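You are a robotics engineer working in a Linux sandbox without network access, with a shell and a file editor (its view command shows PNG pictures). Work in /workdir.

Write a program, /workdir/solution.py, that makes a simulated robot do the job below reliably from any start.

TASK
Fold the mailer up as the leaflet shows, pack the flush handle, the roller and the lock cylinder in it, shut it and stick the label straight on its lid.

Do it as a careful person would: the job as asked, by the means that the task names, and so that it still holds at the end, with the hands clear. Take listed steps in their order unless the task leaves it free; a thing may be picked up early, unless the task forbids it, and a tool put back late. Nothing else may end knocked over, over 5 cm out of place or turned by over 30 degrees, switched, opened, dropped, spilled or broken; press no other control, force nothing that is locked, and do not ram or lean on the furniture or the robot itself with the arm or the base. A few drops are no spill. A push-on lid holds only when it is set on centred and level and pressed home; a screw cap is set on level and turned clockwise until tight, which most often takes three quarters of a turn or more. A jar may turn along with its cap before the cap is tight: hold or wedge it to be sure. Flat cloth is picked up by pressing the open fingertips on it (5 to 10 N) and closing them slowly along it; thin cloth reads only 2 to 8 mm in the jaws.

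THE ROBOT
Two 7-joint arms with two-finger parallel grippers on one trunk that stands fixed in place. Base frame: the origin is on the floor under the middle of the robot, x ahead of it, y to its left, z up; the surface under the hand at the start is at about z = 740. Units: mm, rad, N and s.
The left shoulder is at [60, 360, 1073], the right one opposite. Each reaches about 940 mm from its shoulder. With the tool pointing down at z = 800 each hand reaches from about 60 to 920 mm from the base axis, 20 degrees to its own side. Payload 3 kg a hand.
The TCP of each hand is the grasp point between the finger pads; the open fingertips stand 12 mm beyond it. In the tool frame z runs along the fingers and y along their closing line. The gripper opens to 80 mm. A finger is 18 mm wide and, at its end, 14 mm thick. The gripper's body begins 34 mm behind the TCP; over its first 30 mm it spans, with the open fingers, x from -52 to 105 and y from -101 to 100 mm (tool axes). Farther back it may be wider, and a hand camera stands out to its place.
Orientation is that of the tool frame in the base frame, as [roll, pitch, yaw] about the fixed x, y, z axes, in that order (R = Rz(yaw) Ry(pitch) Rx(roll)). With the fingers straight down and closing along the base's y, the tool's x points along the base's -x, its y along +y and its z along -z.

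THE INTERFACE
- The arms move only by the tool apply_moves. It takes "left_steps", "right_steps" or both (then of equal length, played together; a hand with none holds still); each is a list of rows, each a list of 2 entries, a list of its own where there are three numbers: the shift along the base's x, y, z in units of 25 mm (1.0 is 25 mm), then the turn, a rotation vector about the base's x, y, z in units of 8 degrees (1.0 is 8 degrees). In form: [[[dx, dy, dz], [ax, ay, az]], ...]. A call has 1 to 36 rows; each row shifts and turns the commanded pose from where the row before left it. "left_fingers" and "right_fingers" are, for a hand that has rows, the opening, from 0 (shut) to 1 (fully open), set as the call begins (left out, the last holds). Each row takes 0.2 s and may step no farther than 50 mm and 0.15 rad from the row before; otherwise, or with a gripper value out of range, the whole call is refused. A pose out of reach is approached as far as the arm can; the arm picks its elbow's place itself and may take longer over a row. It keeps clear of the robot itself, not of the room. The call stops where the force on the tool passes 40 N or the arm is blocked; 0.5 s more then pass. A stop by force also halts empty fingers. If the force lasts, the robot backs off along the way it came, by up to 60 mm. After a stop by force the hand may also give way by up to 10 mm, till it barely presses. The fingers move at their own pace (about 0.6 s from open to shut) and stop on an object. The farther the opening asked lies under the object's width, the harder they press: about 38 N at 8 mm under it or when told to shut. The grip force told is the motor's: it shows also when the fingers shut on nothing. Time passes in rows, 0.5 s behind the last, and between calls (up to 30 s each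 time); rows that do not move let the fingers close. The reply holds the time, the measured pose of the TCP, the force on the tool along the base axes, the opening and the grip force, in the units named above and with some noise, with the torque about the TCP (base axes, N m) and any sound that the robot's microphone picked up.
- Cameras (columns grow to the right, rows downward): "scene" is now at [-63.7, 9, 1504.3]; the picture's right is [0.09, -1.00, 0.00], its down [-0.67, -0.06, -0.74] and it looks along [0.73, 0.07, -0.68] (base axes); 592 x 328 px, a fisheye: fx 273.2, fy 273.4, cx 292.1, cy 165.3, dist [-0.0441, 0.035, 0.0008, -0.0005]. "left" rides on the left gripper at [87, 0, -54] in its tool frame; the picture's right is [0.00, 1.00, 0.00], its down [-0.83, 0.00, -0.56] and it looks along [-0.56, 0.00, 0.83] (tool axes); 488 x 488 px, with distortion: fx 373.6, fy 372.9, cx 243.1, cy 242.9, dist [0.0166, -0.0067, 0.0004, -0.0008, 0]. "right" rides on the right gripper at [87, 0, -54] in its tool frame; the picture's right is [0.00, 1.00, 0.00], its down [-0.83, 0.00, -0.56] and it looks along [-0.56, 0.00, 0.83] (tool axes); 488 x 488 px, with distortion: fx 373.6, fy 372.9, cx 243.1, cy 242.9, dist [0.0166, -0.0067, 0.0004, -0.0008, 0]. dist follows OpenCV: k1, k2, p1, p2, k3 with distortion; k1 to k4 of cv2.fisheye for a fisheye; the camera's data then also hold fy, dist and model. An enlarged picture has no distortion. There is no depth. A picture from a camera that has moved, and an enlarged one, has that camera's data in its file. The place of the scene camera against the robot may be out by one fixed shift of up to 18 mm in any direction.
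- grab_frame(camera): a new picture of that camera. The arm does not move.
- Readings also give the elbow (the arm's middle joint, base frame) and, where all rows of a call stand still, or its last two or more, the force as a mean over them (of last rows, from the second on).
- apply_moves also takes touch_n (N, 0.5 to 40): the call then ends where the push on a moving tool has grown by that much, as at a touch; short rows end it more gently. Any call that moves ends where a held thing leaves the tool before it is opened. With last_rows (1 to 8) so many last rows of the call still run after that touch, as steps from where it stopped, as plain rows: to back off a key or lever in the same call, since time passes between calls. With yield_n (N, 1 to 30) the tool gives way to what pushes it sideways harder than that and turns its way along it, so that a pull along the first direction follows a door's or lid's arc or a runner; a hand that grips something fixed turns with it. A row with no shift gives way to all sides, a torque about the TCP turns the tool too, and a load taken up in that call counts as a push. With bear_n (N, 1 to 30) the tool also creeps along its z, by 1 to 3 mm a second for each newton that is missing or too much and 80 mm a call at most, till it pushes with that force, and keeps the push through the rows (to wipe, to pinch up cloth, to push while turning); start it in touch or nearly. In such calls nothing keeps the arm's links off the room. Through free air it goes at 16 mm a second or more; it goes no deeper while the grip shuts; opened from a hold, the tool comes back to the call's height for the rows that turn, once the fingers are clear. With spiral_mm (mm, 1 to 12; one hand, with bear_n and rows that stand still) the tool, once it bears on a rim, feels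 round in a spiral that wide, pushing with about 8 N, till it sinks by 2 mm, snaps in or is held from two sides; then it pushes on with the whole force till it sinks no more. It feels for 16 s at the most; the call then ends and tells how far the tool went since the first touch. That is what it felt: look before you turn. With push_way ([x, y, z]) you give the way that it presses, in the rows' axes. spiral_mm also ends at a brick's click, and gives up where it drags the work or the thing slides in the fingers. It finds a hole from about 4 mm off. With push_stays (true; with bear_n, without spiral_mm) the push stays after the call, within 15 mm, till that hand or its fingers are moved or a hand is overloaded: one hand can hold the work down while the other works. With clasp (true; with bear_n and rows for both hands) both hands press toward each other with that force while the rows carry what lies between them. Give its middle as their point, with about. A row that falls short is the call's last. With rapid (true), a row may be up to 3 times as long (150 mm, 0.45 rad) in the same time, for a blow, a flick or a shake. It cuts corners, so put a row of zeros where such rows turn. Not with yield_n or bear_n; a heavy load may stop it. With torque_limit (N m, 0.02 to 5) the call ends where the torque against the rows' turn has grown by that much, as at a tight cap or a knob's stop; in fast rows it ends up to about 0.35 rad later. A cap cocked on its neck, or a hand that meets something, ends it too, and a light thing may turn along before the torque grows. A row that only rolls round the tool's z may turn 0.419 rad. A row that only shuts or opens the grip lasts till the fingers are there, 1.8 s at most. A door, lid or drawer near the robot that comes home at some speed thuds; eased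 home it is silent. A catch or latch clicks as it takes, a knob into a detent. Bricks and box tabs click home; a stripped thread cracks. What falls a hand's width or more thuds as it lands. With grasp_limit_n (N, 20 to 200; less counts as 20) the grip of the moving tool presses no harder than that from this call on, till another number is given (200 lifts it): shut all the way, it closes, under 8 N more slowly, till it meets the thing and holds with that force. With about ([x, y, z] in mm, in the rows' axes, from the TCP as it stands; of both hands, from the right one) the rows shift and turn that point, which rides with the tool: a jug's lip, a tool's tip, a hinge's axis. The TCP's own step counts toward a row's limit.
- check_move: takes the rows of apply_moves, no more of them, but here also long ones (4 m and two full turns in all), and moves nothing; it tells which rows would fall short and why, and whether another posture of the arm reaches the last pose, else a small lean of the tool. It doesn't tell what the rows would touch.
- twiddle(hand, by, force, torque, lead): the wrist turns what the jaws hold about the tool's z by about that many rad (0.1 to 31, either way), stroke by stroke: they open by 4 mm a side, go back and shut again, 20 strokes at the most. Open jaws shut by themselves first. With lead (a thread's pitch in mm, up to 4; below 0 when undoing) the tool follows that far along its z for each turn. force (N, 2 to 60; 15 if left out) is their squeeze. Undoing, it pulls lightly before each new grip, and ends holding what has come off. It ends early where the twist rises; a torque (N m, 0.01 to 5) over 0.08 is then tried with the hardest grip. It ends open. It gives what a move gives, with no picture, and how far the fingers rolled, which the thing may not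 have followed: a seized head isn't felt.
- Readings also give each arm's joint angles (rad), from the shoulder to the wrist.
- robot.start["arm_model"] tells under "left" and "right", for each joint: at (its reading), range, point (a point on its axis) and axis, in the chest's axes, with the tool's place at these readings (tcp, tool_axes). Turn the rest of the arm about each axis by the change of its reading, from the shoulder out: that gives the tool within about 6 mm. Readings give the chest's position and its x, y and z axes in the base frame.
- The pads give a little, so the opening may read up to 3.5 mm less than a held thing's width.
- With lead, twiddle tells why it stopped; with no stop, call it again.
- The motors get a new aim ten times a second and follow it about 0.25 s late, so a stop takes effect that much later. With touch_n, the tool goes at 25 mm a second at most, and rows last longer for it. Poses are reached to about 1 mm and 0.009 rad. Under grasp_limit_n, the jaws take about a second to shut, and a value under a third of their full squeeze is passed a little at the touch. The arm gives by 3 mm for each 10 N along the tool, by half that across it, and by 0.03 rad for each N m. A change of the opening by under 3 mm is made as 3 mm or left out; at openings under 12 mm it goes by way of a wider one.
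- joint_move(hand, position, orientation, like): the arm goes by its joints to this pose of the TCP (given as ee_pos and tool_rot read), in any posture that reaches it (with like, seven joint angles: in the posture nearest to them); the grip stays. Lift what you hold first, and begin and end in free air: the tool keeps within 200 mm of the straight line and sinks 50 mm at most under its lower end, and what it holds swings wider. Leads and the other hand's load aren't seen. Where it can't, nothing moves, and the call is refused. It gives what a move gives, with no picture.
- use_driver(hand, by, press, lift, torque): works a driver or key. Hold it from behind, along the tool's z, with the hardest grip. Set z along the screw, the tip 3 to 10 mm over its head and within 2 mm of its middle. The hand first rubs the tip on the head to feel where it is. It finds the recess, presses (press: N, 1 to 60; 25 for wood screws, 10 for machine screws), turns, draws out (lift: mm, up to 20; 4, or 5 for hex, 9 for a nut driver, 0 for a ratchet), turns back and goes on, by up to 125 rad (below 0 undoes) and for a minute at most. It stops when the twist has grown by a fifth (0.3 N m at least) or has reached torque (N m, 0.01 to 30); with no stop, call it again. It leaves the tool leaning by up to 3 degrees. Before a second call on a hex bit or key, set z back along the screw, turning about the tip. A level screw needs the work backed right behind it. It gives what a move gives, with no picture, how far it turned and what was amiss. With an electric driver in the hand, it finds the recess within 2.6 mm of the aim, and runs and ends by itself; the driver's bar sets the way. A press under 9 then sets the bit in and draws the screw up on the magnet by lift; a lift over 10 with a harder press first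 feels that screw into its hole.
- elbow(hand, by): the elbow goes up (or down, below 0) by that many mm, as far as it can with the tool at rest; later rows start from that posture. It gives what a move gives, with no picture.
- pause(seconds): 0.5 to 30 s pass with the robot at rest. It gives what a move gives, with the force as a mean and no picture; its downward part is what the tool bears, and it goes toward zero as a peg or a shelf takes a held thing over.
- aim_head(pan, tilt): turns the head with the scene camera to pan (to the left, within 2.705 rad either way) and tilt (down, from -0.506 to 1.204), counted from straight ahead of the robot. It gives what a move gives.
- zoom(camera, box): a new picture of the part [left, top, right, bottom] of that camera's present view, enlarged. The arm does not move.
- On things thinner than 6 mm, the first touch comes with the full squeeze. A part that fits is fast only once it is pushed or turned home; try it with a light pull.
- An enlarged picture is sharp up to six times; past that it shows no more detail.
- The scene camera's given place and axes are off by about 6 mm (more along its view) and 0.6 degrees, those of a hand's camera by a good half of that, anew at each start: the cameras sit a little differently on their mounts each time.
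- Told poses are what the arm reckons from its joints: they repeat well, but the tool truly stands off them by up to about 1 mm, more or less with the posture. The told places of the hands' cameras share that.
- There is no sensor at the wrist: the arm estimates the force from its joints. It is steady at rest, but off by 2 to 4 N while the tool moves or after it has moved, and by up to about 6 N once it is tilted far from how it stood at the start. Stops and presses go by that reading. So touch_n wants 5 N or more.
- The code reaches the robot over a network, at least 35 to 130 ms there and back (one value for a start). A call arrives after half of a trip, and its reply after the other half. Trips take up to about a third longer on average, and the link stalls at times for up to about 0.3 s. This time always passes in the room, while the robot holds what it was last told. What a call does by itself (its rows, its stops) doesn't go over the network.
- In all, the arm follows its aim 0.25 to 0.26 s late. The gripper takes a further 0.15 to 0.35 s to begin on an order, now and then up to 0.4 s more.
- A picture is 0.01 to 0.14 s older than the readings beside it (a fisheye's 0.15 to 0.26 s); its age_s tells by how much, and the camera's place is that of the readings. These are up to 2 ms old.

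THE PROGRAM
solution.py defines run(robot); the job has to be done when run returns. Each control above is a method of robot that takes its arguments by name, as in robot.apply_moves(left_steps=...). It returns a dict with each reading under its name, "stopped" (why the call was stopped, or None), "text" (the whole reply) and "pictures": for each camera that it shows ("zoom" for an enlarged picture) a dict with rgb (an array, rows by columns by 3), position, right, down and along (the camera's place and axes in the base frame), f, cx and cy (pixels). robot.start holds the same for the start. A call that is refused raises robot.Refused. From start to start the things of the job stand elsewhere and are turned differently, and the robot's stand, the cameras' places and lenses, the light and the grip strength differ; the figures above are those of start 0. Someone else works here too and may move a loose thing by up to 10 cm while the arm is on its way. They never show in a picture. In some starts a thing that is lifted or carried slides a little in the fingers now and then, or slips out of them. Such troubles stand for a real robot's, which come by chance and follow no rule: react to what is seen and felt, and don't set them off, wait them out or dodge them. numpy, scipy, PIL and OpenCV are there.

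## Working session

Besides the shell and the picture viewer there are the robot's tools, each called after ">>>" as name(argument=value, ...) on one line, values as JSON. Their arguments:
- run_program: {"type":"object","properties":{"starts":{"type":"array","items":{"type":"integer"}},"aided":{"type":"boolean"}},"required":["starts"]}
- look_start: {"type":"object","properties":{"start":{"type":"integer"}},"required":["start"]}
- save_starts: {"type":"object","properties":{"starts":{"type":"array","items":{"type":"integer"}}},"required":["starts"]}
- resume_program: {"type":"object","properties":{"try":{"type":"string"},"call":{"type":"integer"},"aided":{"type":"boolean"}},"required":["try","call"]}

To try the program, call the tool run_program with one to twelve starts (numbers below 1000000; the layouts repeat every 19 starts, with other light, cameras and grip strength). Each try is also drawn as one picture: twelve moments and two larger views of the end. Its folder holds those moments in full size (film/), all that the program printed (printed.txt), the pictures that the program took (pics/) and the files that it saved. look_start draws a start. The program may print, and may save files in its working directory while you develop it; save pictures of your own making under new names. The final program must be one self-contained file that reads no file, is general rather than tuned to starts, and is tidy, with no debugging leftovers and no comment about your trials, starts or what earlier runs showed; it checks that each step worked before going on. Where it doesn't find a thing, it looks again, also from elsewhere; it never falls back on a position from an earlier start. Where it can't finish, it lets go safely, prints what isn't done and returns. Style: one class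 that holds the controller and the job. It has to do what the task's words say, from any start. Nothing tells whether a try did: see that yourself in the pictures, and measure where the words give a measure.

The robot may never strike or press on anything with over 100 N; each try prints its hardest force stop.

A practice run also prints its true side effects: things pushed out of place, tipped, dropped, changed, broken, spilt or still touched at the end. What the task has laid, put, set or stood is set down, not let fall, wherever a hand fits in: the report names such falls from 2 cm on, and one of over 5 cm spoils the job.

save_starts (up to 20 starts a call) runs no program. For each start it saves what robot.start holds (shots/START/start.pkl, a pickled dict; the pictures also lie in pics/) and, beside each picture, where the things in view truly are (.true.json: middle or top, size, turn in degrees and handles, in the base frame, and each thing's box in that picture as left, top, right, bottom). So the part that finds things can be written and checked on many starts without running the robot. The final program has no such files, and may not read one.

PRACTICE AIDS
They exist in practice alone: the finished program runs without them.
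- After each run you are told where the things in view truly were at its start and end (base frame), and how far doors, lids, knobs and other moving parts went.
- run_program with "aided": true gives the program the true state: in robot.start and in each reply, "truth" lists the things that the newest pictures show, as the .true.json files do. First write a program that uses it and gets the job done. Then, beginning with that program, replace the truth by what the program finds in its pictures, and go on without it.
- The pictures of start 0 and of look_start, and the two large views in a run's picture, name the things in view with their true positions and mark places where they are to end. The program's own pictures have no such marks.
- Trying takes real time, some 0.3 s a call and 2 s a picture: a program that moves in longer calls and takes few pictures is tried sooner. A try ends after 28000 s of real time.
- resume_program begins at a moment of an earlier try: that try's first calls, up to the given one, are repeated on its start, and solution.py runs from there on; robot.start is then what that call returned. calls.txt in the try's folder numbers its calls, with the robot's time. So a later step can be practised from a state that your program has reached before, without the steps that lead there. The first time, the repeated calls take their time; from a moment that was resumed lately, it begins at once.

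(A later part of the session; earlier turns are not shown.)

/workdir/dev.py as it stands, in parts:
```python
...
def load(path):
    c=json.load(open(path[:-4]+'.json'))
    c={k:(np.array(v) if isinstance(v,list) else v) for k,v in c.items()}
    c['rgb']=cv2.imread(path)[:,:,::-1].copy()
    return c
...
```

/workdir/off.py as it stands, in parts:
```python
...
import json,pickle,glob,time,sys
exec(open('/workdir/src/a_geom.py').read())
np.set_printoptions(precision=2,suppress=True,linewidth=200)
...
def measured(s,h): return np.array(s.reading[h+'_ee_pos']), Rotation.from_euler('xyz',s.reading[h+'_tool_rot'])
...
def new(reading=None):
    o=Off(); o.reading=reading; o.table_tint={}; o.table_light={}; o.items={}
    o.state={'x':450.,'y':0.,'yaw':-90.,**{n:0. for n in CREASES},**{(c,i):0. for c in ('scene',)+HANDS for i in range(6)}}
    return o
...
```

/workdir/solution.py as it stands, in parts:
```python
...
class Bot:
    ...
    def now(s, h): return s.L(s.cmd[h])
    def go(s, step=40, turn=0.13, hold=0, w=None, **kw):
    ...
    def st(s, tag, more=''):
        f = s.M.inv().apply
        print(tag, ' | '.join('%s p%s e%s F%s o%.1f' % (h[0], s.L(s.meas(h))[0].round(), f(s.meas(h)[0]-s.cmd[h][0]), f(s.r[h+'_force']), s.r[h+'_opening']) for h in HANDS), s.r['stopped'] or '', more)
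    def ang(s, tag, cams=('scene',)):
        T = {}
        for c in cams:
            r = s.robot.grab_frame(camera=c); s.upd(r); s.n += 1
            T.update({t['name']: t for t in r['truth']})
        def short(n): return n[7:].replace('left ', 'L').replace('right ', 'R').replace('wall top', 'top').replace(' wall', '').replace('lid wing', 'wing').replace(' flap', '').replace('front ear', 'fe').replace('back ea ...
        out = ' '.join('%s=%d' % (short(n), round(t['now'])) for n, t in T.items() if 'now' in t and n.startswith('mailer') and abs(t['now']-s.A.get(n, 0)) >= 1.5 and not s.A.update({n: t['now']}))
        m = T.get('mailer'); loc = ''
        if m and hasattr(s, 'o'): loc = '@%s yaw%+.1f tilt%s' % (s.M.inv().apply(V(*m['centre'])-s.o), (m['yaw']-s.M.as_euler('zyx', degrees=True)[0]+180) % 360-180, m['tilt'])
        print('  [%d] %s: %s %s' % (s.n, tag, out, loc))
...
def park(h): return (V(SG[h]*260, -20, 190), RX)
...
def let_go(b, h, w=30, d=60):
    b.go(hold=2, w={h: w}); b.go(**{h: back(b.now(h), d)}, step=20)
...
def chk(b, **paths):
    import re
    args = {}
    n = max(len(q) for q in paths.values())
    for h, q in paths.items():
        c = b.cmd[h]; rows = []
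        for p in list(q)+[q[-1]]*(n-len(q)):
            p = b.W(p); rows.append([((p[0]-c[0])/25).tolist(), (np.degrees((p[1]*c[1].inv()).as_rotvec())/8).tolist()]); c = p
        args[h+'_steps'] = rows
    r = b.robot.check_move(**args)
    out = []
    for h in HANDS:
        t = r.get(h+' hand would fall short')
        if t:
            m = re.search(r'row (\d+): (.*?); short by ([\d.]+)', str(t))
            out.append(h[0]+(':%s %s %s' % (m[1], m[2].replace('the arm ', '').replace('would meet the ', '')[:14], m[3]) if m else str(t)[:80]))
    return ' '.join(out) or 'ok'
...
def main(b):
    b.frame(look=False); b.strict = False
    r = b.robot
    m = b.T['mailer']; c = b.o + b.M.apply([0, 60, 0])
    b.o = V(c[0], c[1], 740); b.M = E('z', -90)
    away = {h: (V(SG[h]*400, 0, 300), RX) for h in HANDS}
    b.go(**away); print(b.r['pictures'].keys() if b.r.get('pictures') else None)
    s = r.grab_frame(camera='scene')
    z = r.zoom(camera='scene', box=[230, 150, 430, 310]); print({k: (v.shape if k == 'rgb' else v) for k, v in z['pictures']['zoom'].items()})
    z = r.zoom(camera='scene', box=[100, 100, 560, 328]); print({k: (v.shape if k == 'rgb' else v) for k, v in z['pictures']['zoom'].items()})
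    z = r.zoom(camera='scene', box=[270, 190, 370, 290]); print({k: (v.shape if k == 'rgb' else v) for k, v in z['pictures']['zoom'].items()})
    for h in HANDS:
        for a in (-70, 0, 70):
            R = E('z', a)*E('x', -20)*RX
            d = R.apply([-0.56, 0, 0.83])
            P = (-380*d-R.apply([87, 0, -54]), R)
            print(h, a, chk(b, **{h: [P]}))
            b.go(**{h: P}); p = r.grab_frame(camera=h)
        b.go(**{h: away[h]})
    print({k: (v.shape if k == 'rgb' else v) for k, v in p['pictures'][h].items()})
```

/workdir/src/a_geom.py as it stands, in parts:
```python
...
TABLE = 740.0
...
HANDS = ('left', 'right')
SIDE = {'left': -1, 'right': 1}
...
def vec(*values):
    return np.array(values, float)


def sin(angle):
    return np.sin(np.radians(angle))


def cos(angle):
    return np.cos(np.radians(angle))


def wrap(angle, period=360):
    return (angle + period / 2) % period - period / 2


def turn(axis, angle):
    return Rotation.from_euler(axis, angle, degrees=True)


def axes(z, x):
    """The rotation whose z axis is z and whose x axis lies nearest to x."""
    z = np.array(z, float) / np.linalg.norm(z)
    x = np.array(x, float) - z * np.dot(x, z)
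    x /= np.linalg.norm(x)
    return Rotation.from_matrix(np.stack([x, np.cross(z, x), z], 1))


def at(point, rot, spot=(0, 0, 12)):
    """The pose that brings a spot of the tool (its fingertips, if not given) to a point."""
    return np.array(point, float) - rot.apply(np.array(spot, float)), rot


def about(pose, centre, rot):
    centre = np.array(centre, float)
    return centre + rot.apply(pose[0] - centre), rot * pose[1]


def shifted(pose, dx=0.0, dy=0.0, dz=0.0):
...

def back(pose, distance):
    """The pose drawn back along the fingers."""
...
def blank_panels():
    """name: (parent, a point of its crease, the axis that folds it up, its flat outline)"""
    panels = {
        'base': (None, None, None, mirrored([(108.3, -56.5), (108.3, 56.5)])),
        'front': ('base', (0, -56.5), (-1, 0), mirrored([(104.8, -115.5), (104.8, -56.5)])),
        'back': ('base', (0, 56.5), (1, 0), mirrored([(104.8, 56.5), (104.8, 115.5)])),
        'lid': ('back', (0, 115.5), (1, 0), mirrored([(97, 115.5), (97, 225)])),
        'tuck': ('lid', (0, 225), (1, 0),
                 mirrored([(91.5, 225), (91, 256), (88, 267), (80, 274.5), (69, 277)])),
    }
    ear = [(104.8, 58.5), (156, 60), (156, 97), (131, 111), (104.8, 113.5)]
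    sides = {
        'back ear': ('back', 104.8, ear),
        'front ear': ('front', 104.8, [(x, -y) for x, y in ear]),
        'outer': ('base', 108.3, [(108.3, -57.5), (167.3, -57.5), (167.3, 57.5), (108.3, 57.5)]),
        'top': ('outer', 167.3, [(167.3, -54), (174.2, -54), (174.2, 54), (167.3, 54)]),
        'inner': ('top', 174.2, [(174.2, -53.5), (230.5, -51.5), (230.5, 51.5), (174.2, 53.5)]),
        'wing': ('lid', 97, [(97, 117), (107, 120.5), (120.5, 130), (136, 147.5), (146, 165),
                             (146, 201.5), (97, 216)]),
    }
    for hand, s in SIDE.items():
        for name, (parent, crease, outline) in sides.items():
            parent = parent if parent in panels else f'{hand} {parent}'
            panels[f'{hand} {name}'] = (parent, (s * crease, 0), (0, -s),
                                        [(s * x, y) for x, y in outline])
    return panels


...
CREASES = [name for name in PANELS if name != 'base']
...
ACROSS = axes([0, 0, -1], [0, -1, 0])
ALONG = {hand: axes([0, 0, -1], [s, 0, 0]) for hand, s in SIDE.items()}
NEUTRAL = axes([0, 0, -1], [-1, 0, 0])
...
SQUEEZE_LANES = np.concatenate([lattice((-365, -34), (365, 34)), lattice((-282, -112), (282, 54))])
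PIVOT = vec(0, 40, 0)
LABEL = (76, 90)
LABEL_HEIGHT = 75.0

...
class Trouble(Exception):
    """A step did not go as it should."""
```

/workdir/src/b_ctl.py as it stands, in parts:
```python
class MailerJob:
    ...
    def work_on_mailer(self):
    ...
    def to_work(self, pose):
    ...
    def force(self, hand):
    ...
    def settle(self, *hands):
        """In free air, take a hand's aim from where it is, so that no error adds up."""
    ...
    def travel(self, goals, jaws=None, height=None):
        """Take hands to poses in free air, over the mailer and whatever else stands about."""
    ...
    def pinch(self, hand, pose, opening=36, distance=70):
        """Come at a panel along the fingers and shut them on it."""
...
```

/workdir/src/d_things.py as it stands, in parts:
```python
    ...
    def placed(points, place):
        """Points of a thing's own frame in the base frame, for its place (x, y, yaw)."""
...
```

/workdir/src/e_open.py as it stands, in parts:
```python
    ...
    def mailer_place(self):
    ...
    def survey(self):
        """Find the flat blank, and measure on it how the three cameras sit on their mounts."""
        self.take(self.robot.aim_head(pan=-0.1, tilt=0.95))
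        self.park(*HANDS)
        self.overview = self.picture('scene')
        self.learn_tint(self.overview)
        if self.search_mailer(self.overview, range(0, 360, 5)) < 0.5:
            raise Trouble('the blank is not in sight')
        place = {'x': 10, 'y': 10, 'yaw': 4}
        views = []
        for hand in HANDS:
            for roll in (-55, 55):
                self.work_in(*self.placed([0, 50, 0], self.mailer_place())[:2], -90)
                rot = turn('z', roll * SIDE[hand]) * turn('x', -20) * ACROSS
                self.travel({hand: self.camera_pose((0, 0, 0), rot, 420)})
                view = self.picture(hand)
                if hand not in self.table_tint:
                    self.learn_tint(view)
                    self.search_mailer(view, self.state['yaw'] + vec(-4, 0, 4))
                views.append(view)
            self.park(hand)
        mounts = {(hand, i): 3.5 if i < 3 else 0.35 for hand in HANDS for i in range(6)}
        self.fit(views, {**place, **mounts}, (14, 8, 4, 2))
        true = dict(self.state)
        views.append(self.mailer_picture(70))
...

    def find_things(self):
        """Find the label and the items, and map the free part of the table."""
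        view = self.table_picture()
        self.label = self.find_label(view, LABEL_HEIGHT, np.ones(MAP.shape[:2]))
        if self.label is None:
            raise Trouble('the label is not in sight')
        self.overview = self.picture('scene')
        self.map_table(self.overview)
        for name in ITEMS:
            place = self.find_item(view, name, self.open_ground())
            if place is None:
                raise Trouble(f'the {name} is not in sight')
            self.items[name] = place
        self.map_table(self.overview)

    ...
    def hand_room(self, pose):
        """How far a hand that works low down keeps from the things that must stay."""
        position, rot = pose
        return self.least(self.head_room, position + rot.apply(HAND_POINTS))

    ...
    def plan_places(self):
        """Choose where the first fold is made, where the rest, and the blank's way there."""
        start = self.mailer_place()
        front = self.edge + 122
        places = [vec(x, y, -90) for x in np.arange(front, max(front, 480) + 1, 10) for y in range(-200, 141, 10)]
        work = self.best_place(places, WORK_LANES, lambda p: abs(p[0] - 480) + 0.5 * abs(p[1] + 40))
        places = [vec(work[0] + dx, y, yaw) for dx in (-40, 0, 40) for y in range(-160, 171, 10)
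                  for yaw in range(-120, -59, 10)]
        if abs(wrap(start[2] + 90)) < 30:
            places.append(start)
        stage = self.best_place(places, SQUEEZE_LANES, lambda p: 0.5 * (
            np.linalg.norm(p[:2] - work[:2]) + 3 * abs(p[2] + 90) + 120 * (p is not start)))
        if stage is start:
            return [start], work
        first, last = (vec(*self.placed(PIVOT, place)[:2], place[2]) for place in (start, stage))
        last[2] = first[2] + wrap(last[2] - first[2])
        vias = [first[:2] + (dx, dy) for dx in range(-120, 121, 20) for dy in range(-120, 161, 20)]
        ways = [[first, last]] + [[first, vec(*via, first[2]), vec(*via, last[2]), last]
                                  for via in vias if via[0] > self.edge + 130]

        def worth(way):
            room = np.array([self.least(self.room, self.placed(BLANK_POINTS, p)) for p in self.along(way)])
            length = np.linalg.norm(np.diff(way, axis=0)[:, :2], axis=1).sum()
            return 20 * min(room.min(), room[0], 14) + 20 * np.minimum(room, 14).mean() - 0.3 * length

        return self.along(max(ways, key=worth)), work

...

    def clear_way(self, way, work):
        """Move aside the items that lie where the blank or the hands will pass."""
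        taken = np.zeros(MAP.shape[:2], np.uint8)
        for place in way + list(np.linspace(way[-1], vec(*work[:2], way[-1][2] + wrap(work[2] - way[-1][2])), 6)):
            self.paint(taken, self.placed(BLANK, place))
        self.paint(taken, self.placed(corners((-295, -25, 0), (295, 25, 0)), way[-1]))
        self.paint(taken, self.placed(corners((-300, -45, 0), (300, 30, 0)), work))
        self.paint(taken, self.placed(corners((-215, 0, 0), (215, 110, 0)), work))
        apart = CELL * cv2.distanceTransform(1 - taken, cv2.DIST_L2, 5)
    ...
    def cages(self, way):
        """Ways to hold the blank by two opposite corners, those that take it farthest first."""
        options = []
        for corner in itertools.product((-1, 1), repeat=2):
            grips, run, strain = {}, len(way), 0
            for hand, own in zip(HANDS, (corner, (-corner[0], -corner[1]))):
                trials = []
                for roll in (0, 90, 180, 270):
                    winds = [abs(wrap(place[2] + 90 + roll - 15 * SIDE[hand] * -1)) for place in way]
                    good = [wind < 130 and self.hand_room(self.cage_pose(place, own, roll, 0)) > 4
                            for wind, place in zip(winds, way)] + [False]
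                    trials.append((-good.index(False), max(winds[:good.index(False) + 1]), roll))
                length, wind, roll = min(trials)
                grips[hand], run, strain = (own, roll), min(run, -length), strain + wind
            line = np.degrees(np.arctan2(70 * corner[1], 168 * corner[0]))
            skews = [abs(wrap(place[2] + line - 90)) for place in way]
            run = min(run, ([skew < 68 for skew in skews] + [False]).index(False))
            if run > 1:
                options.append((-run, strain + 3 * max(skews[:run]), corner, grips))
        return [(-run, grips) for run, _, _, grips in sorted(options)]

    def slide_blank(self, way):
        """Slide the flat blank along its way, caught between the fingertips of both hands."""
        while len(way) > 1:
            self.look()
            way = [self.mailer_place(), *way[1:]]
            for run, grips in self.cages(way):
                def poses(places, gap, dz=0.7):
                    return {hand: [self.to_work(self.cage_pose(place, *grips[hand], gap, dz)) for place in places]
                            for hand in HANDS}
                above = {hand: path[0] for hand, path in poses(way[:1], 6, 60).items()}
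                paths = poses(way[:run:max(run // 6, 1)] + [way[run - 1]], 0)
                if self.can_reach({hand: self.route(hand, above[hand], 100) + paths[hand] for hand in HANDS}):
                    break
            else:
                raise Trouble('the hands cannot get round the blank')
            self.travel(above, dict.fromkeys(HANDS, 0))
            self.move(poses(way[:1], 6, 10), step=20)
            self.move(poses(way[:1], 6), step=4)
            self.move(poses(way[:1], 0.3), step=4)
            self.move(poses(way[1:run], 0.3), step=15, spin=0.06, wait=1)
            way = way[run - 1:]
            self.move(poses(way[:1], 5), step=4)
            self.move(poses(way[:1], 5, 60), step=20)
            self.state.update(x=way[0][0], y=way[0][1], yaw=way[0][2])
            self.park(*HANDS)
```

View /workdir/v/a.png

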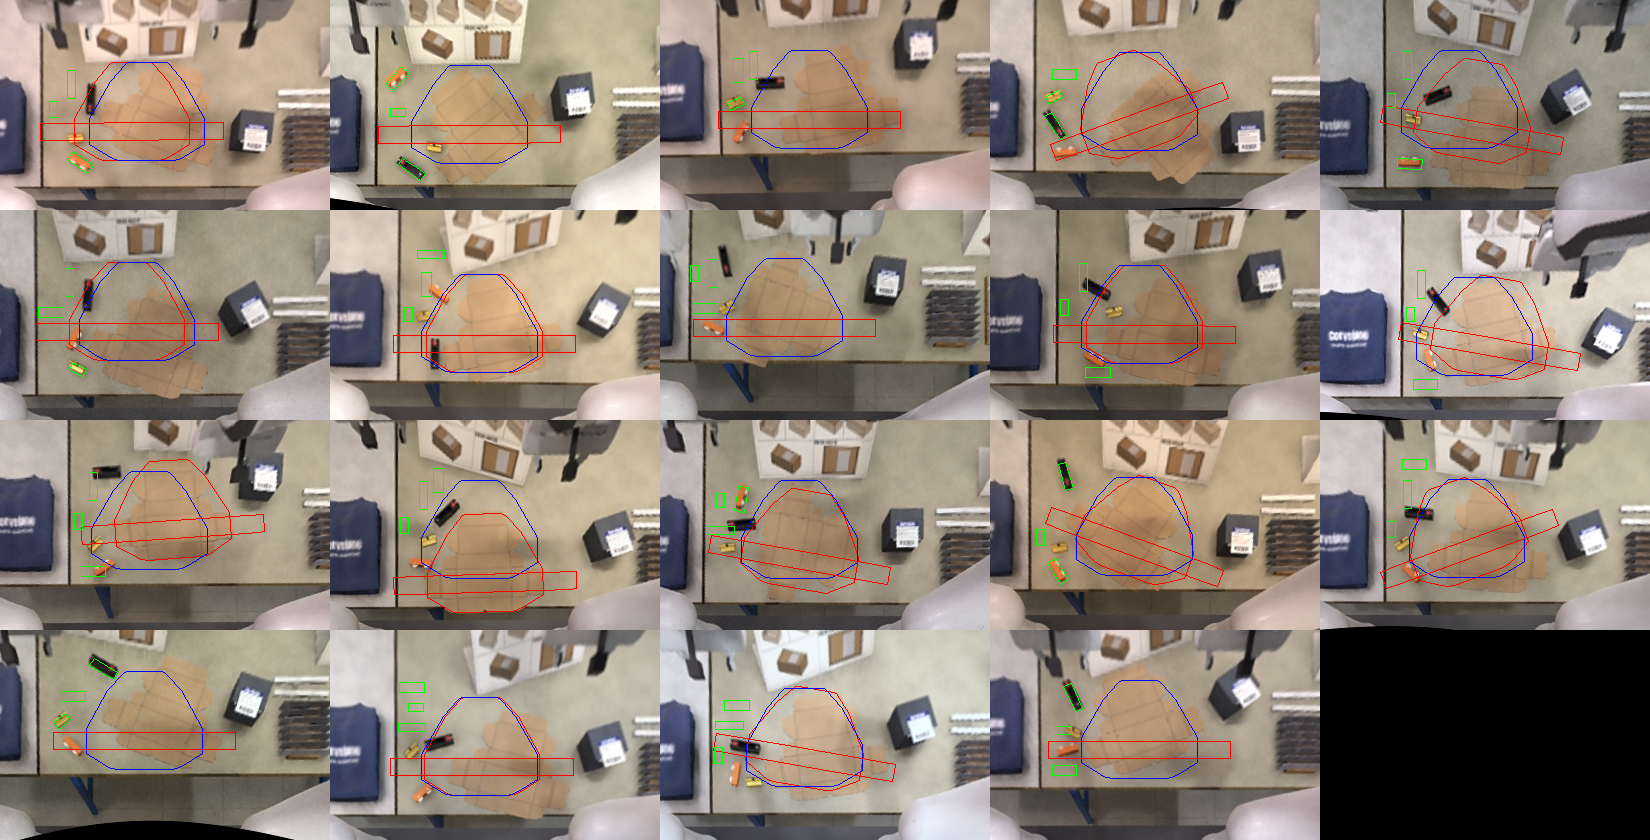

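```bash
cd /workdir && python3 - <<'E'
s=open('/workdir/src/e_open.py').read()
s=s.replace("skew < 68","skew < 73").replace("if abs(wrap(start[2] + 90)) < 30:","if abs(wrap(start[2] + 90)) < 30 and start[0] > work[0] - 45:").replace("roll - 15 * SIDE[hand] * -1","roll")
open('/workdir/src/e_open.py','w').write(s)
s=open('/workdir/src/a_geom.py').read()
s=s.replace("PIVOT = vec(0, 40, 0)\n","PIVOT = vec(0, 40, 0)\nFRONT_CREASE, BACK_CREASE, LID_CREASE = vec(0, -56.5, 1.5), vec(0, 56.5, 1.5), vec(0, 56.5, 60.5)\n")
open('/workdir/src/a_geom.py','w').write(s)
E
cat > src/f_fold.py <<'E'

    # ---- folding the tray

    @staticmethod
    def both(pose, *ways):
        return {hand: [pose(hand, *values) for values in zip(*ways)] for hand in HANDS}

    def bend_pair(self, crease, length, y, top, opening, tilt=0, lean=0):
        """Squeeze two opposite flaps by their edges, lift them and bend them over to top."""
        def pose(hand, x, z, angle=0):
            s = SIDE[hand]
            rot = turn('y', s * tilt * np.clip(angle / 45 - 1, 0, 1)) * turn('x', -lean) * ACROSS
            return at((s * x, y, z + 4), rot, (-5 * np.sign(lean), s * (opening / 2 + 14), 8))

        def arc(hand, angle):
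            if angle <= 90:
                return pose(hand, crease + length * cos(angle) + 1.5 * sin(angle) - 1,
                            length * sin(angle) - 4.5 - max(0, angle - 60) / 5, angle)
            return pose(hand, crease + (length - 12) * cos(angle) + 1.5 * sin(angle),
                        1.5 + (length - 12) * sin(angle) - 1.5 * cos(angle), angle)

        edge = crease + length
        self.travel({hand: pose(hand, edge + 8, 12) for hand in HANDS}, dict.fromkeys(HANDS, opening))
        self.move(self.both(pose, (edge + 7, edge - 4.2), (0.7, 0.7)), step=3, wait=1)
        self.move(self.both(pose, (edge - 4.7, edge - 7), (10, 19)), step=2.5)
        self.move(self.both(arc, range(35, 91, 5)), step=6)
        self.move(self.both(arc, np.linspace(90, top, 8)[1:]), step=8, wait=50)
        self.move(self.both(arc, np.linspace(top, 100, 5)[1:]), step=12)
        self.move(self.both(pose, (crease, crease + 20), (75, 120), (90, 90)), step=12)
        self.park(*HANDS)

    def raise_handles(self):
        """Stand both inner walls up: they serve as handles from here on."""
        self.bend_pair(174.2, 55.8, 0, 172, 20)
        self.look({f'{hand} {name}': angle for hand in HANDS for name, angle in (('inner', 88), ('top', 6))})

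    def rock_forward(self, work):
        """Carry the blank to its place by the handles, and tip it up onto its front wall."""
        def grip(hand, angle=0):
            pose = (vec(SIDE[hand] * 175.5, 25, 42), turn('x', -38) * ACROSS)
            return shifted(about(pose, FRONT_CREASE, turn('x', angle)), dz=-min(0.5, angle / 40))

        self.travel({hand: back(grip(hand), 45) for hand in HANDS}, dict.fromkeys(HANDS, 36))
        self.move({hand: grip(hand) for hand in HANDS}, step=20)
        self.move(jaws=dict.fromkeys(HANDS, 0), wait=2)
        lifted = {hand: shifted(grip(hand), dz=4) for hand in HANDS}
        self.move(lifted)
        start = self.mailer_place()
        way = np.linspace(start, vec(*work[:2], start[2] + wrap(work[2] - start[2])), 5)[1:]
        self.move({hand: [self.to_work((self.placed(lifted[hand][0], place), turn('z', place[2]) * lifted[hand][1]))
                          for place in way] for hand in HANDS}, step=20, spin=0.05)
        self.state.update(x=work[0], y=work[1], yaw=work[2])
        self.work_on_mailer()
        angles = np.linspace(0, 85, 10)
        self.move(self.both(grip, angles), wait=50)
        self.move(self.both(grip, angles[-2::-1]), wait=1)
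        self.move(jaws=dict.fromkeys(HANDS, 30), wait=2)
        self.move({hand: shifted(grip(hand), dz=70) for hand in HANDS}, step=20)
        self.park(*HANDS)
        self.look({'front': 48})

    def raise_back_ears(self):
        self.bend_pair(104.8, 51.2, 76, 143, 40, tilt=15, lean=22)
        self.look({f'{hand} back ear': 86 for hand in HANDS})

    def bend_front_wall(self):
        """Pinch the front wall by its top edge and bend it inward as far as the hand can go."""
        def pose(angle):
            up = vec(0, -cos(angle), sin(angle))
            return at(FRONT_CREASE + (35, 0, 0) + 40.5 * up, axes(-up, (1, 0, 0)))

        self.pinch('right', pose(55), 36, 50)
        self.move({'right': [pose(angle) for angle in np.linspace(58, 126, 12)[1:]]}, wait=120)
        self.move({'right': [pose(angle) for angle in np.linspace(126, 76, 8)[1:]]}, wait=1)
        self.let_go('right')
        self.park('right')
        self.look({'front': 74})

    def hold_handle(self, hand):
        s = SIDE[hand]
        self.pinch(hand, about((vec(s * 175.5, 0, 42), ACROSS), (s * 175.2, 0, 2), turn('y', s * 12)), 44, 60)

    @staticmethod
    def on_ear(hand, end, wall, ear, height, out, slant, dz=0.0):
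        """A pinch on an ear (end -1: front, 1: back) while its wall and it stand at these angles."""
        s = SIDE[hand]
        up, inward = vec(0, end * cos(wall), sin(wall)), vec(0, -end * sin(wall), cos(wall))
        along = cos(ear) * vec(s, 0, 0) + sin(ear) * inward
        return (vec(s * 104.8, end * 56.5, 1.5 + dz) + height * up + out * along,
                axes(-cos(slant) * up - sin(slant) * along, cos(slant) * along - sin(slant) * up))

    def crank_front_wall(self):
        """Turn the right front ear outward, and use it as a crank to overbend the front wall."""
        start = self.state['front']

        def pose(wall, ear):
            return self.on_ear('right', -1, wall, ear, 44, 34, 23, -1.0 * (wall > start + 5))

        way = [(82, -10), (87, -25), (90, -45), (92, -65), (96, -80), (105, -96)]
        bend = [(wall, -96) for wall in np.linspace(105, 145, 8)]
        self.pinch('right', pose(start, 0))
        self.move({'right': [pose(*angles) for angles in way + bend[1:]]}, wait=80)
        self.move({'right': [pose(*angles) for angles in bend[-2::-1] + way[-2:0:-1] + [(85, 0), (85, 20), (85, 0)]]},
                  wait=2)
        self.let_go('right')
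        self.park('right')
        self.look({'front': 85, 'right front ear': 0})

    def fold_front_ear(self, hand):
        s, wall = SIDE[hand], self.state['front']
        up, inward = vec(0, -cos(wall), sin(wall)), vec(0, sin(wall), cos(wall))

        def pose(angle):
            along = cos(angle) * vec(s, 0, 0) + sin(angle) * inward
            return at(FRONT_CREASE + (s * 104.8, 0, 0) + 39 * along + 27 * up, axes(-up, -along))

        self.pinch(hand, pose(0), 36, 75)
        self.move({hand: [pose(angle) for angle in np.linspace(0, 138, 20)[1:]]}, wait=60)
        self.move({hand: [pose(angle) for angle in np.linspace(138, 80, 9)[1:]]})
        self.let_go(hand, 24)
        self.state[f'{hand} front ear'] = 80

    def fold_front(self):
        self.hold_handle('left')
        self.crank_front_wall()
        self.fold_front_ear('right')
        self.let_go('left', 44, 60)
        self.park(*HANDS)
        self.look({'right front ear': 80})
        self.hold_handle('right')
        self.fold_front_ear('left')
        self.park('left')
        self.look({'left front ear': 80})

    def raise_back_wall(self):
        """Lift the back wall by its left ear; the left hand then holds it upright."""
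        ear = self.state['left back ear']

        def first(wall):
            return self.on_ear('left', 1, wall, ear, 27, 38, 44, -min(1.5, wall / 13))

        self.pinch('left', first(0))
        self.move({'left': [first(wall) for wall in np.linspace(0, 58, 9)[1:]]}, wait=40)
        self.move({'left': [first(wall) for wall in np.linspace(58, 33, 5)[1:]]})
        self.let_go('left')
        self.state['back'] = 29
        self.park('left')
        self.look({'back': 29, 'left back ear': ear})
        start, ear = self.state['back'], self.state['left back ear']

        def second(share):
            return self.on_ear('left', 1, start + (90 - start) * share, ear + (68 - ear) * share,
                               35, 43, 10, -5 * min(1, 3 * share))

        self.pinch('left', second(0), 36, 60)
        self.move({'left': [second(share) for share in np.linspace(0, 1, 9)[1:]]}, wait=2)
        self.state.update({'back': 90, 'left back ear': 68})

    def lift_outer_wall(self, hand):
        """With the handle in hand, bend the outer wall up so that a finger fits under it."""
        s = SIDE[hand]

        def pose(wall, handle, pull=0.0):
            x = 108.3 + 59 * cos(wall) + 6.9 * cos(wall + 6) + 40.5 * cos(handle) - pull
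            z = 1.5 + 59 * sin(wall) + 6.9 * sin(wall + 6) + 40.5 * sin(handle)
            return vec(s * x, 0, z), turn('y', s * (90 - handle)) * ACROSS

        self.move({hand: [pose(wall, 78 + 0.48 * wall, min(2, wall / 7.5))
                          for wall in np.linspace(0, 50, 9)[1:]]}, wait=20)
        self.move({hand: [pose(wall, 102) for wall in np.linspace(50, 27, 4)[1:]]})
        self.let_go(hand, 50, 60)
        self.state[f'{hand} outer'] = 25

    def roll_side(self, hand):
        """Push the outer wall upright and squeeze the inner one down over the ears till it clicks."""
        s = SIDE[hand]

        def pose(x, z, tilt, opening):
            return at((s * x, -8, z), turn('y', s * tilt) * ACROSS, (0, -s * opening / 2, 12))

        def under(wall):
            if wall < 52:
                return pose(103.7 + 66 * cos(wall), 66 * sin(wall) - 7.6, 38, 80)
            radius = 56 - (wall - 52) / 7.6
            return pose(108.3 + radius * cos(wall) + 1.5 * sin(wall), 1.5 + radius * sin(wall) - 1.5 * cos(wall), 38, 80)

        start = pose(182, 11, 38, 80)
        self.move({hand: back(shifted(start, dz=10), 70)}, {hand: 80})
        self.move({hand: [back(shifted(start, dz=5), 20), start]}, step=15)
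        self.move({hand: [under(wall) for wall in np.linspace(27, 90, 12)]}, step=8)
        self.move({hand: pose(110.8, 52, 38, 44)}, {hand: 44}, step=6, wait=2)
        self.move({hand: [pose(110.8, 52, 15, 44), pose(110.8, 46, 0, 44)]}, step=6, spin=0.08)
        for opening, z in ((37, 38), (30, 31), (23, 27), (17, 25), (12, 24)):
            self.move({hand: pose(110.3, z, 0, opening)}, {hand: opening}, wait=2, strict=False)
        self.sounds = ''
        for push, opening in ((20, 12), *((20, 0), (26, 10), (30, 0), (30, 13)) * 3):
            self.take(self.robot.apply_moves(**{hand + '_steps': [[[0] * 3] * 2] * 10, hand + '_fingers': opening / 80},
                                             bear_n=push, push_stays=True))
            if 'click' in self.sounds:
                break
        self.settle(hand)
        self.move({hand: shifted(self.now(hand), dz=8)}, {hand: 24}, wait=2, strict=False)
        self.move({hand: shifted(self.now(hand), dz=60)}, step=20)
        if 'click' not in self.sounds:
            raise Trouble(f'the {hand} wall did not click home')
        self.state.update({f'{hand} {name}': 90 for name in ('outer', 'top', 'inner', 'front ear', 'back ear')}, front=89)

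    def hold_front(self, hand, x=68, z=50, lean=30):
        self.pinch(hand, (vec(SIDE[hand] * x, -57.5, z), turn('y', SIDE[hand] * lean) * ALONG[hand]), 30, 60)

    def fold_sides(self):
        self.raise_back_wall()
        self.lift_outer_wall('right')
        self.roll_side('right')
        self.let_go('left', 30, 60)
        self.park(*HANDS)
        self.look({'back': 88, 'left back ear': 80})
        self.hold_front('right')
        self.hold_handle('left')
        self.lift_outer_wall('left')
        self.roll_side('left')
        self.move({'left': (vec(-160, -8, 150), turn('y', -20) * ACROSS)})
        self.park('left')
        self.look({'back': 90, 'lid': 0})
E
cat > src/z_dev.py <<'E'


import pickle, base64, zlib, time, traceback
np.set_printoptions(precision=1, suppress=True, linewidth=200)


class Counter:
    def __init__(s, robot, n): s._r = robot; s.n = n; s.truth = {}; s.start = robot.start; s.Refused = robot.Refused; s.upd(robot.start)
    def upd(s, r):
        s.fresh = {t['name']: t for t in r.get('truth') or []}; s.truth.update(s.fresh)
    def __getattr__(s, name):
        def call(**k):
            s.n += 1; r = getattr(s._r, name)(**k)
            if name in ('zoom', 'grab_frame'): s.upd(r)
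            if name == 'check_move': s.check = ' '.join('%s: %s' % (h, str(r.get(h + ' hand would fall short'))[:110]) for h in HANDS if r.get(h + ' hand would fall short'))
            return r
        return call


def true_name(n): return 'mailer ' + {'front': 'front wall', 'back': 'back wall', 'tuck': 'tuck flap'}.get(n, n.replace('wing', 'lid wing').replace('outer', 'outer wall').replace('inner', 'inner wall').replace('top', 'wall top'))
def short(n): return n.replace('left ', 'L').replace('right ', 'R').replace('front ear', 'fe').replace('back ear', 'be')


class Dev(MailerJob):
    KEEP = ('state', 'aim', 'home', 'table_tint', 'table_light', 'items', 'overview', 'label', 'edge', 'table', 'room', 'head_room', 'origin', 'heading', 'way', 'work', 'shown', 'memo')
    shown = {}

    def st(s, tag):
        print('  [%d] %s' % (s.robot.n, tag), ' | '.join('%s p%s e%s F%s o%.1f' % (h[0], s.to_work(s.measured(h))[0].round(), s.heading.inv().apply(s.measured(h)[0] - s.aim[h][0]), s.force(h).round(), s.opening(h)) for h in HANDS))

    def take(s, r):
        super().take(r)
        if r['stopped']: s.st('STOP ' + r['stopped'][:70])
        if 'heard' in r['text']: print('  [%d]' % s.robot.n, [l for l in r['text'].splitlines() if 'heard' in l][0][:60])

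    def move(s, paths=None, *a, **k):
        ok = super().move(paths, *a, **k)
        lag = max(np.linalg.norm(s.measured(h)[0] - s.aim[h][0]) for h in HANDS)
        if lag > 9 or VERBOSE: s.st('lag')
        return ok

    def can_reach(s, p):
        ok = super().can_reach(p)
        if not ok: print('  [%d] unreachable' % s.robot.n, s.robot.check)
        return ok

    def true_state(s):
        T = s.robot.fresh; out = {n: T[true_name(n)]['now'] for n in CREASES if true_name(n) in T}
        if 'mailer' in T: out.update(x=T['mailer']['centre'][0], y=T['mailer']['centre'][1], yaw=T['mailer']['yaw'], tilt=T['mailer']['tilt'])
        return out

    def picture(s, camera, around=None):
        s.view = super().picture(camera, around); return s.view

    def ang(s, tag='', cams=('scene',)):
        t = {}
        for c in cams: s.robot.grab_frame(camera=c); t.update(s.true_state())
        loc = s.to_work((vec(t['x'], t['y'], TABLE), NEUTRAL))[0][:2] if 'x' in t else ''
        print('  [%d] %s true:' % (s.robot.n, tag), loc, t.get('yaw'), t.get('tilt'), ' '.join('%s=%d' % (short(n), round(t[n])) for n in CREASES if n in t and abs(t[n] - s.shown.get(n, 0)) > 1.5))
        s.shown = {**s.shown, **t}

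    def look(s, expected=None, **k):
        before = dict(s.state); r = super().look(expected, **k); t = s.true_state()
        pickle.dump(dict(before=before, expected=expected, true=t, reading={k: v for k, v in s.reading.items() if k not in ('pictures', 'truth')}, tint=s.table_tint, light=s.table_light,
                         view={k: v for k, v in s.view.items() if k not in ('chroma', 'card', 'hidden')}), open('look_%03d.pkl' % s.robot.n, 'wb'))
        if not t:
            print('  [%d] look' % s.robot.n, s.mailer_place(), ' '.join('%s=%d' % (short(n), round(s.state[n])) for n in CREASES if abs(s.state[n] - s.shown.get(n, 0)) > 2.5)); s.shown = dict(s.state)
            return r
        d = [wrap(s.state[k] - t[k]) for k in ('x', 'y', 'yaw')] if 'x' in t else []
        print('  [%d] look moved%s err%s' % (s.robot.n, vec(*[wrap(t.get(k, s.state[k]) - before[k]) for k in ('x', 'y', 'yaw')]), np.array(d)), 'tilt%d' % t['tilt'] if t.get('tilt') else '',
              ' '.join('%s=%d(%+d)' % (short(n), round(t[n]), round(s.state[n] - t[n])) for n in CREASES if n in t and (abs(t[n] - s.shown.get(n, 0)) > 2.5 or abs(s.state[n] - t[n]) > 5)))
        s.shown = {**s.shown, **t}
        if USE_TRUTH:
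            s.state.update({n: t[n] for n in CREASES if n in t})
            if d and (np.abs(d) > (1.3, 1.3, 0.8)).any(): s.state.update({k: t[k] for k in ('x', 'y', 'yaw')})
            s.work_on_mailer()
        return r

    def locate(s, name):
        r = super().locate(name); t = s.robot.truth.get(name)
        if t and (VERBOSE or r > 4 or np.linalg.norm(s.items[name][:2] - t['centre'][:2]) > 6):
            print('  [%d] locate' % s.robot.n, name, s.items[name], 'changed %.0f' % r, 'err', s.items[name][:2] - t['centre'][:2], '%.0f' % wrap(s.items[name][2] - t['yaw'], 180))
        return r

    def save(s, name):
        d = {k: getattr(s, k) for k in s.KEEP if hasattr(s, k)}
        if d.get('overview'): d['overview'] = {**{k: v for k, v in d['overview'].items() if k not in ('chroma', 'card', 'hidden')}, 'rgb': np.zeros(d['overview']['rgb'].shape, np.uint8)}
        d['n'] = s.robot.n
        pickle.dump(d, open('ck_%s.pkl' % name, 'wb'))


def run(robot):
    d = pickle.loads(zlib.decompress(base64.b64decode(CHECKPOINT))) if CHECKPOINT else {'n': 0}
    job = Dev(Counter(robot, d.pop('n'))); job.__dict__.update(d)
    try: script(job)
    except Trouble as e:
        print('TROUBLE', e, ' < '.join('%s:%d' % (f.name, f.lineno) for f in traceback.extract_tb(e.__traceback__)[::-1] if f.name not in ('move', 'run', 'steps')))
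        job.st('end'); job.ang('end', ('scene',))


def steps(job, *names):
    for name in names:
        job.save(name); print('%s @%d t=%.0f' % (name, job.robot.n, job.reading['time']))
        if name == 'plan':
            job.way, job.work = job.plan_places(); print('  edge', job.edge, 'stage', job.way[-1], 'work', job.work, len(job.way))
        elif name == 'clear_way': job.clear_way(job.way, job.work)
        elif name == 'slide_blank': job.slide_blank(job.way); job.look()
        elif name == 'rock_forward': job.rock_forward(job.work)
        else: getattr(job, name)()
        if name == 'survey':
            pickle.dump(dict(state=job.state, tint=job.table_tint, views=[{k: v for k, v in w.items() if k not in ('chroma', 'card')} for w in job.views]), open('survey.pkl', 'wb'))
            job.look()
    job.save('end'); print('end @%d t=%.0f' % (job.robot.n, job.reading['time']))


ALL = ['survey', 'find_things', 'plan', 'clear_way', 'slide_blank', 'raise_handles', 'rock_forward', 'raise_back_ears', 'bend_front_wall', 'fold_front', 'fold_sides']
def span(a, b=None): return ALL[ALL.index(a):ALL.index(b) + 1 if b else None]
E
cat > build.py <<'E'
import sys,glob,base64,zlib,pickle
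# build.py [run ckname]
ck=''
if len(sys.argv)>2:
    f=glob.glob('/workdir/runs/%s_*/**/ck_%s.pkl'%(sys.argv[1],sys.argv[2]),recursive=True)[0]
    ck=base64.b64encode(zlib.compress(open(f,'rb').read())).decode(); print(f,'call',pickle.load(open(f,'rb'))['n'])
s=''.join(open(f).read() for f in sorted(glob.glob('/workdir/src/[a-g]_*.py')))+open('/workdir/src/z_dev.py').read()+'\nUSE_TRUTH = False; VERBOSE = False\n'+open('/workdir/exp.py').read()+'\nCHECKPOINT = %r\n'%ck
compile(s,'solution.py','exec'); open('/workdir/solution.py','w').write(s)
E
cat > exp.py <<'E'
USE_TRUTH = True
def script(j): steps(j, *ALL)
E
python3 build.py
```

```text
(no output)
```

>>> run_program(starts=[8,12], aided=true)

```text
start 8: the program crashed; ended at 4 s after 3 calls; force stops 0; side effects: none; picture: runs/072_start8/film.png
truly, at the start (base frame, mm): mailer middle [393.0, -132.0, 741.0], turned -101.0 degrees; flush handle middle [630.0, 128.0, 748.0], turned -118.0 degrees; mailer inside top [397.0, -133.0, 743.0], turned -101.0 degrees; roller middle [360.0, 135.0, 748.0], turned 61.0 degrees; lock cylinder middle [544.0, 58.0, 747.0], turned -77.0 degrees; label middle [609.0, -498.0, 815.0], turned -80.0 degrees; mailer right lid wing middle [538.0, -282.0, 741.0], turned to 0.0 degrees (shut 90.0, open 0.0); mailer right back ear middle [451.0, -276.0, 741.0], turned to 0.0 degrees (shut 90.0, open 0.0); mailer left lid wing middle [585.0, -50.0, 741.0], turned to 0.0 degrees (shut 90.0, open 0.0); label feeder middle [646.0, -491.0, 777.0], turned -80.0 degrees; mailer right wall top middle [360.0, -300.0, 741.0], turned to 0.0 degrees (shut 90.0, open 0.0); mailer right outer wall middle [366.0, -267.0, 741.0], turned to 0.0 degrees (shut 90.0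, open 0.0); mailer right inner wall middle [353.0, -331.0, 741.0], turned to 0.0 degrees (shut 90.0, open 0.0); mailer lid middle [560.0, -166.0, 741.0], turned to -0.0 degrees (shut 90.0, open 0.0); mailer left back ear middle [502.0, -22.0, 741.0], turned to 0.0 degrees (shut 90.0, open 0.0); mailer back wall middle [478.0, -149.0, 741.0], turned to -0.0 degrees (shut 90.0, open 0.0)
truly, at the end (base frame, mm): mailer middle [393.0, -132.0, 741.0], turned -101.0 degrees; flush handle middle [630.0, 128.0, 748.0], turned -118.0 degrees; mailer inside top [397.0, -133.0, 743.0], turned -101.0 degrees; roller middle [360.0, 135.0, 748.0], turned 61.0 degrees; lock cylinder middle [544.0, 58.0, 747.0], turned -77.0 degrees; label middle [609.0, -498.0, 815.0], turned -80.0 degrees; folded blue work t-shirt middle [508.0, 480.0, 769.0], turned -89.0 degrees; folded blue work t-shirt middle [503.0, 482.0, 749.0], turned -91.0 degrees; label feeder middle [646.0, -491.0, 777.0], turned -80.0 degrees; mailer right inner wall middle [353.0, -331.0, 741.0], turned to 0.0 degrees (shut 90.0, open 0.0); mailer right back ear middle [451.0, -276.0, 741.0], turned to 0.0 degrees (shut 90.0, open 0.0); mailer right lid wing middle [538.0, -282.0, 741.0], turned to 0.0 degrees (shut 90.0, open 0.0); mailer right wall top middle [360.0, -300.0, 741.0], turned to 0.0 degrees (shut 90.0, open 0.0); mailer right outer wall middle [366.0, -267.0, 741.0], turned to 0.0 degrees (shut 90.0, open 0.0); louvre slat middle [481.0, -745.0, 764.0], turned -90.0 degrees; louvre slat middle [451.0, -745.0, 764.0], turned -90.0 degrees
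truly, parts that move: mailer right lid wing turns from 90 (shut) to 0 (open) degrees: 0 at the start, 0 to 0 on the way, 0 at the end; mailer right back ear turns from 90 (shut) to 0 (open) degrees: 0 at the start, 0 to 0 on the way, 0 at the end; mailer left lid wing turns from 90 (shut) to 0 (open) degrees: 0 at the start, 0 to 0 on the way, 0 at the end; mailer right wall top turns from 90 (shut) to 0 (open) degrees: 0 at the start, 0 to 0 on the way, 0 at the end; mailer right outer wall turns from 90 (shut) to 0 (open) degrees: 0 at the start, 0 to 0 on the way, 0 at the end; mailer right inner wall turns from 90 (shut) to 0 (open) degrees: 0 at the start, 0 to 0 on the way, 0 at the end; mailer lid turns from 90 (shut) to 0 (open) degrees: -0 at the start, -0 to -0 on the way, -0 at the end; mailer left back ear turns from 90 (shut) to 0 (open) degrees: 0 at the start, 0 to 0 on the way, 0 at the end
survey @0 t=0
Traceback (most recent call last):
  File "solution.py", line 1359, in run
    try: script(job)
         ~~~~~~^^^^^
  File "solution.py", line 1385, in script
    def script(j): steps(j, *ALL)
                   ~~~~~^^^^^^^^^
  File "solution.py", line 1373, in steps
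    else: getattr(job, name)()
          ~~~~~~~~~~~~~~~~~~^^
  File "solution.py", line 758, in survey
    self.overview = self.picture('scene')
                    ~~~~~~~~~~~~^^^^^^^^^
  File "solution.py", line 1317, in picture
    s.view = super().picture(camera, around); return s.view
             ~~~~~~~~~~~~~~~^^^^^^^^^^^^^^^^
  File "solution.py", line 399, in picture
    return self.prepare(view, camera)
           ~~~~~~~~~~~~^^^^^^^^^^^^^^
  File "solution.py", line 406, in prepare
    view['hidden'] = self.robot_mask(view)
                     ~~~~~~~~~~~~~~~^^^^^^
  File "solution.py", line 421, in robot_mask
    position, rot = self.measured(hand)
                    ~~~~~~~~~~~~~^^^^^^
  File "solution.py", line 265, in measured
    return (np.array(self.reading[hand + '_ee_pos'], float),
                     ~~~~~~~~~~~~^^^^^^^^^^^^^^^^^^
KeyError: 'left_ee_pos'

start 12: the program crashed; ended at 4 s after 3 calls; force stops 0; side effects: none; picture: runs/072_start12/film.png
truly, at the start (base frame, mm): mailer middle [455.0, 38.0, 741.0], turned 170.0 degrees; flush handle middle [520.0, 229.0, 748.0], turned 95.0 degrees; mailer inside top [454.0, 34.0, 743.0], turned 170.0 degrees; roller middle [632.0, 228.0, 748.0], turned -18.0 degrees; lock cylinder middle [430.0, 285.0, 747.0], turned -82.0 degrees; label middle [429.0, -385.0, 815.0], turned -90.0 degrees; mailer left lid wing middle [542.0, -151.0, 741.0], turned to 0.0 degrees (shut 90.0, open 0.0); mailer left back ear middle [568.0, -68.0, 741.0], turned to 0.0 degrees (shut 90.0, open 0.0); leaflet middle [805.0, -50.0, 873.0], turned -90.0 degrees; mailer left wall top middle [623.0, 9.0, 741.0], turned to 0.0 degrees (shut 90.0, open 0.0); mailer left inner wall middle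 [655.0, 3.0, 741.0], turned to 0.0 degrees (shut 90.0, open 0.0); mailer lid middle [426.0, -130.0, 741.0], turned to -0.0 degrees (shut 90.0, open 0.0); mailer left outer wall middle [591.0, 14.0, 741.0], turned to -0.0 degrees (shut 90.0, open 0.0); mailer tuck flap middle [412.0, -210.0, 741.0], turned to -0.0 degrees (shut 90.0, open 0.0); mailer back wall middle [440.0, -47.0, 741.0], turned to -0.0 degrees (shut 90.0, open 0.0); mailer front wall middle [470.0, 123.0, 741.0], turned to 0.0 degrees (shut 90.0, open 0.0)
truly, at the end (base frame, mm): mailer middle [455.0, 38.0, 741.0], turned 170.0 degrees; flush handle middle [520.0, 229.0, 748.0], turned 95.0 degrees; mailer inside top [454.0, 34.0, 743.0], turned 170.0 degrees; roller middle [632.0, 228.0, 748.0], turned -18.0 degrees; lock cylinder middle [430.0, 285.0, 747.0], turned -82.0 degrees; label middle [429.0, -385.0, 815.0], turned -90.0 degrees; label feeder middle [467.0, -385.0, 777.0], turned -90.0 degrees; louvre slat middle [461.0, -645.0, 764.0], turned -90.0 degrees; louvre slat middle [431.0, -645.0, 764.0], turned -90.0 degrees; louvre slat middle [401.0, -645.0, 764.0], turned -90.0 degrees; white keeper strip middle [521.0, -640.0, 746.0], turned -1.0 degrees; louvre slat middle [371.0, -645.0, 764.0], turned -90.0 degrees; folded blue work t-shirt middle [458.0, 580.0, 769.0], turned -89.0 degrees; white keeper strip middle [573.0, -640.0, 746.0], turned 1.0 degrees; louvre slat middle [341.0, -645.0, 764.0], turned -90.0 degrees; mailer front wall middle [470.0, 123.0, 741.0], turned to 0.0 degrees (shut 90.0, open 0.0)
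truly, parts that move: mailer left lid wing turns from 90 (shut) to 0 (open) degrees: 0 at the start, 0 to 0 on the way, 0 at the end; mailer left back ear turns from 90 (shut) to 0 (open) degrees: 0 at the start, 0 to 0 on the way, 0 at the end; mailer left wall top turns from 90 (shut) to 0 (open) degrees: 0 at the start, 0 to 0 on the way, 0 at the end; mailer left inner wall turns from 90 (shut) to 0 (open) degrees: 0 at the start, 0 to 0 on the way, 0 at the end; mailer lid turns from 90 (shut) to 0 (open) degrees: -0 at the start, -0 to -0 on the way, -0 at the end; mailer left outer wall turns from 90 (shut) to 0 (open) degrees: -0 at the start, -0 to -0 on the way, -0 at the end; mailer tuck flap turns from 90 (shut) to 0 (open) degrees: -0 at the start, -0 to -0 on the way, -0 at the end; mailer back wall turns from 90 (shut) to 0 (open) degrees: -0 at the start, -0 to -0 on the way, -0 at the end
survey @0 t=0
Traceback (most recent call last):
  File "solution.py", line 1359, in run
    try: script(job)
         ~~~~~~^^^^^
  File "solution.py", line 1385, in script
    def script(j): steps(j, *ALL)
                   ~~~~~^^^^^^^^^
  File "solution.py", line 1373, in steps
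    else: getattr(job, name)()
          ~~~~~~~~~~~~~~~~~~^^
  File "solution.py", line 758, in survey
    self.overview = self.picture('scene')
                    ~~~~~~~~~~~~^^^^^^^^^
  File "solution.py", line 1317, in picture
    s.view = super().picture(camera, around); return s.view
             ~~~~~~~~~~~~~~~^^^^^^^^^^^^^^^^
  File "solution.py", line 399, in picture
    return self.prepare(view, camera)
           ~~~~~~~~~~~~^^^^^^^^^^^^^^
  File "solution.py", line 406, in prepare
    view['hidden'] = self.robot_mask(view)
                     ~~~~~~~~~~~~~~~^^^^^^
  File "solution.py", line 421, in robot_mask
    position, rot = self.measured(hand)
                    ~~~~~~~~~~~~~^^^^^^
  File "solution.py", line 265, in measured
    return (np.array(self.reading[hand + '_ee_pos'], float),
                     ~~~~~~~~~~~~^^^^^^^^^^^^^^^^^^
KeyError: 'left_ee_pos'
```

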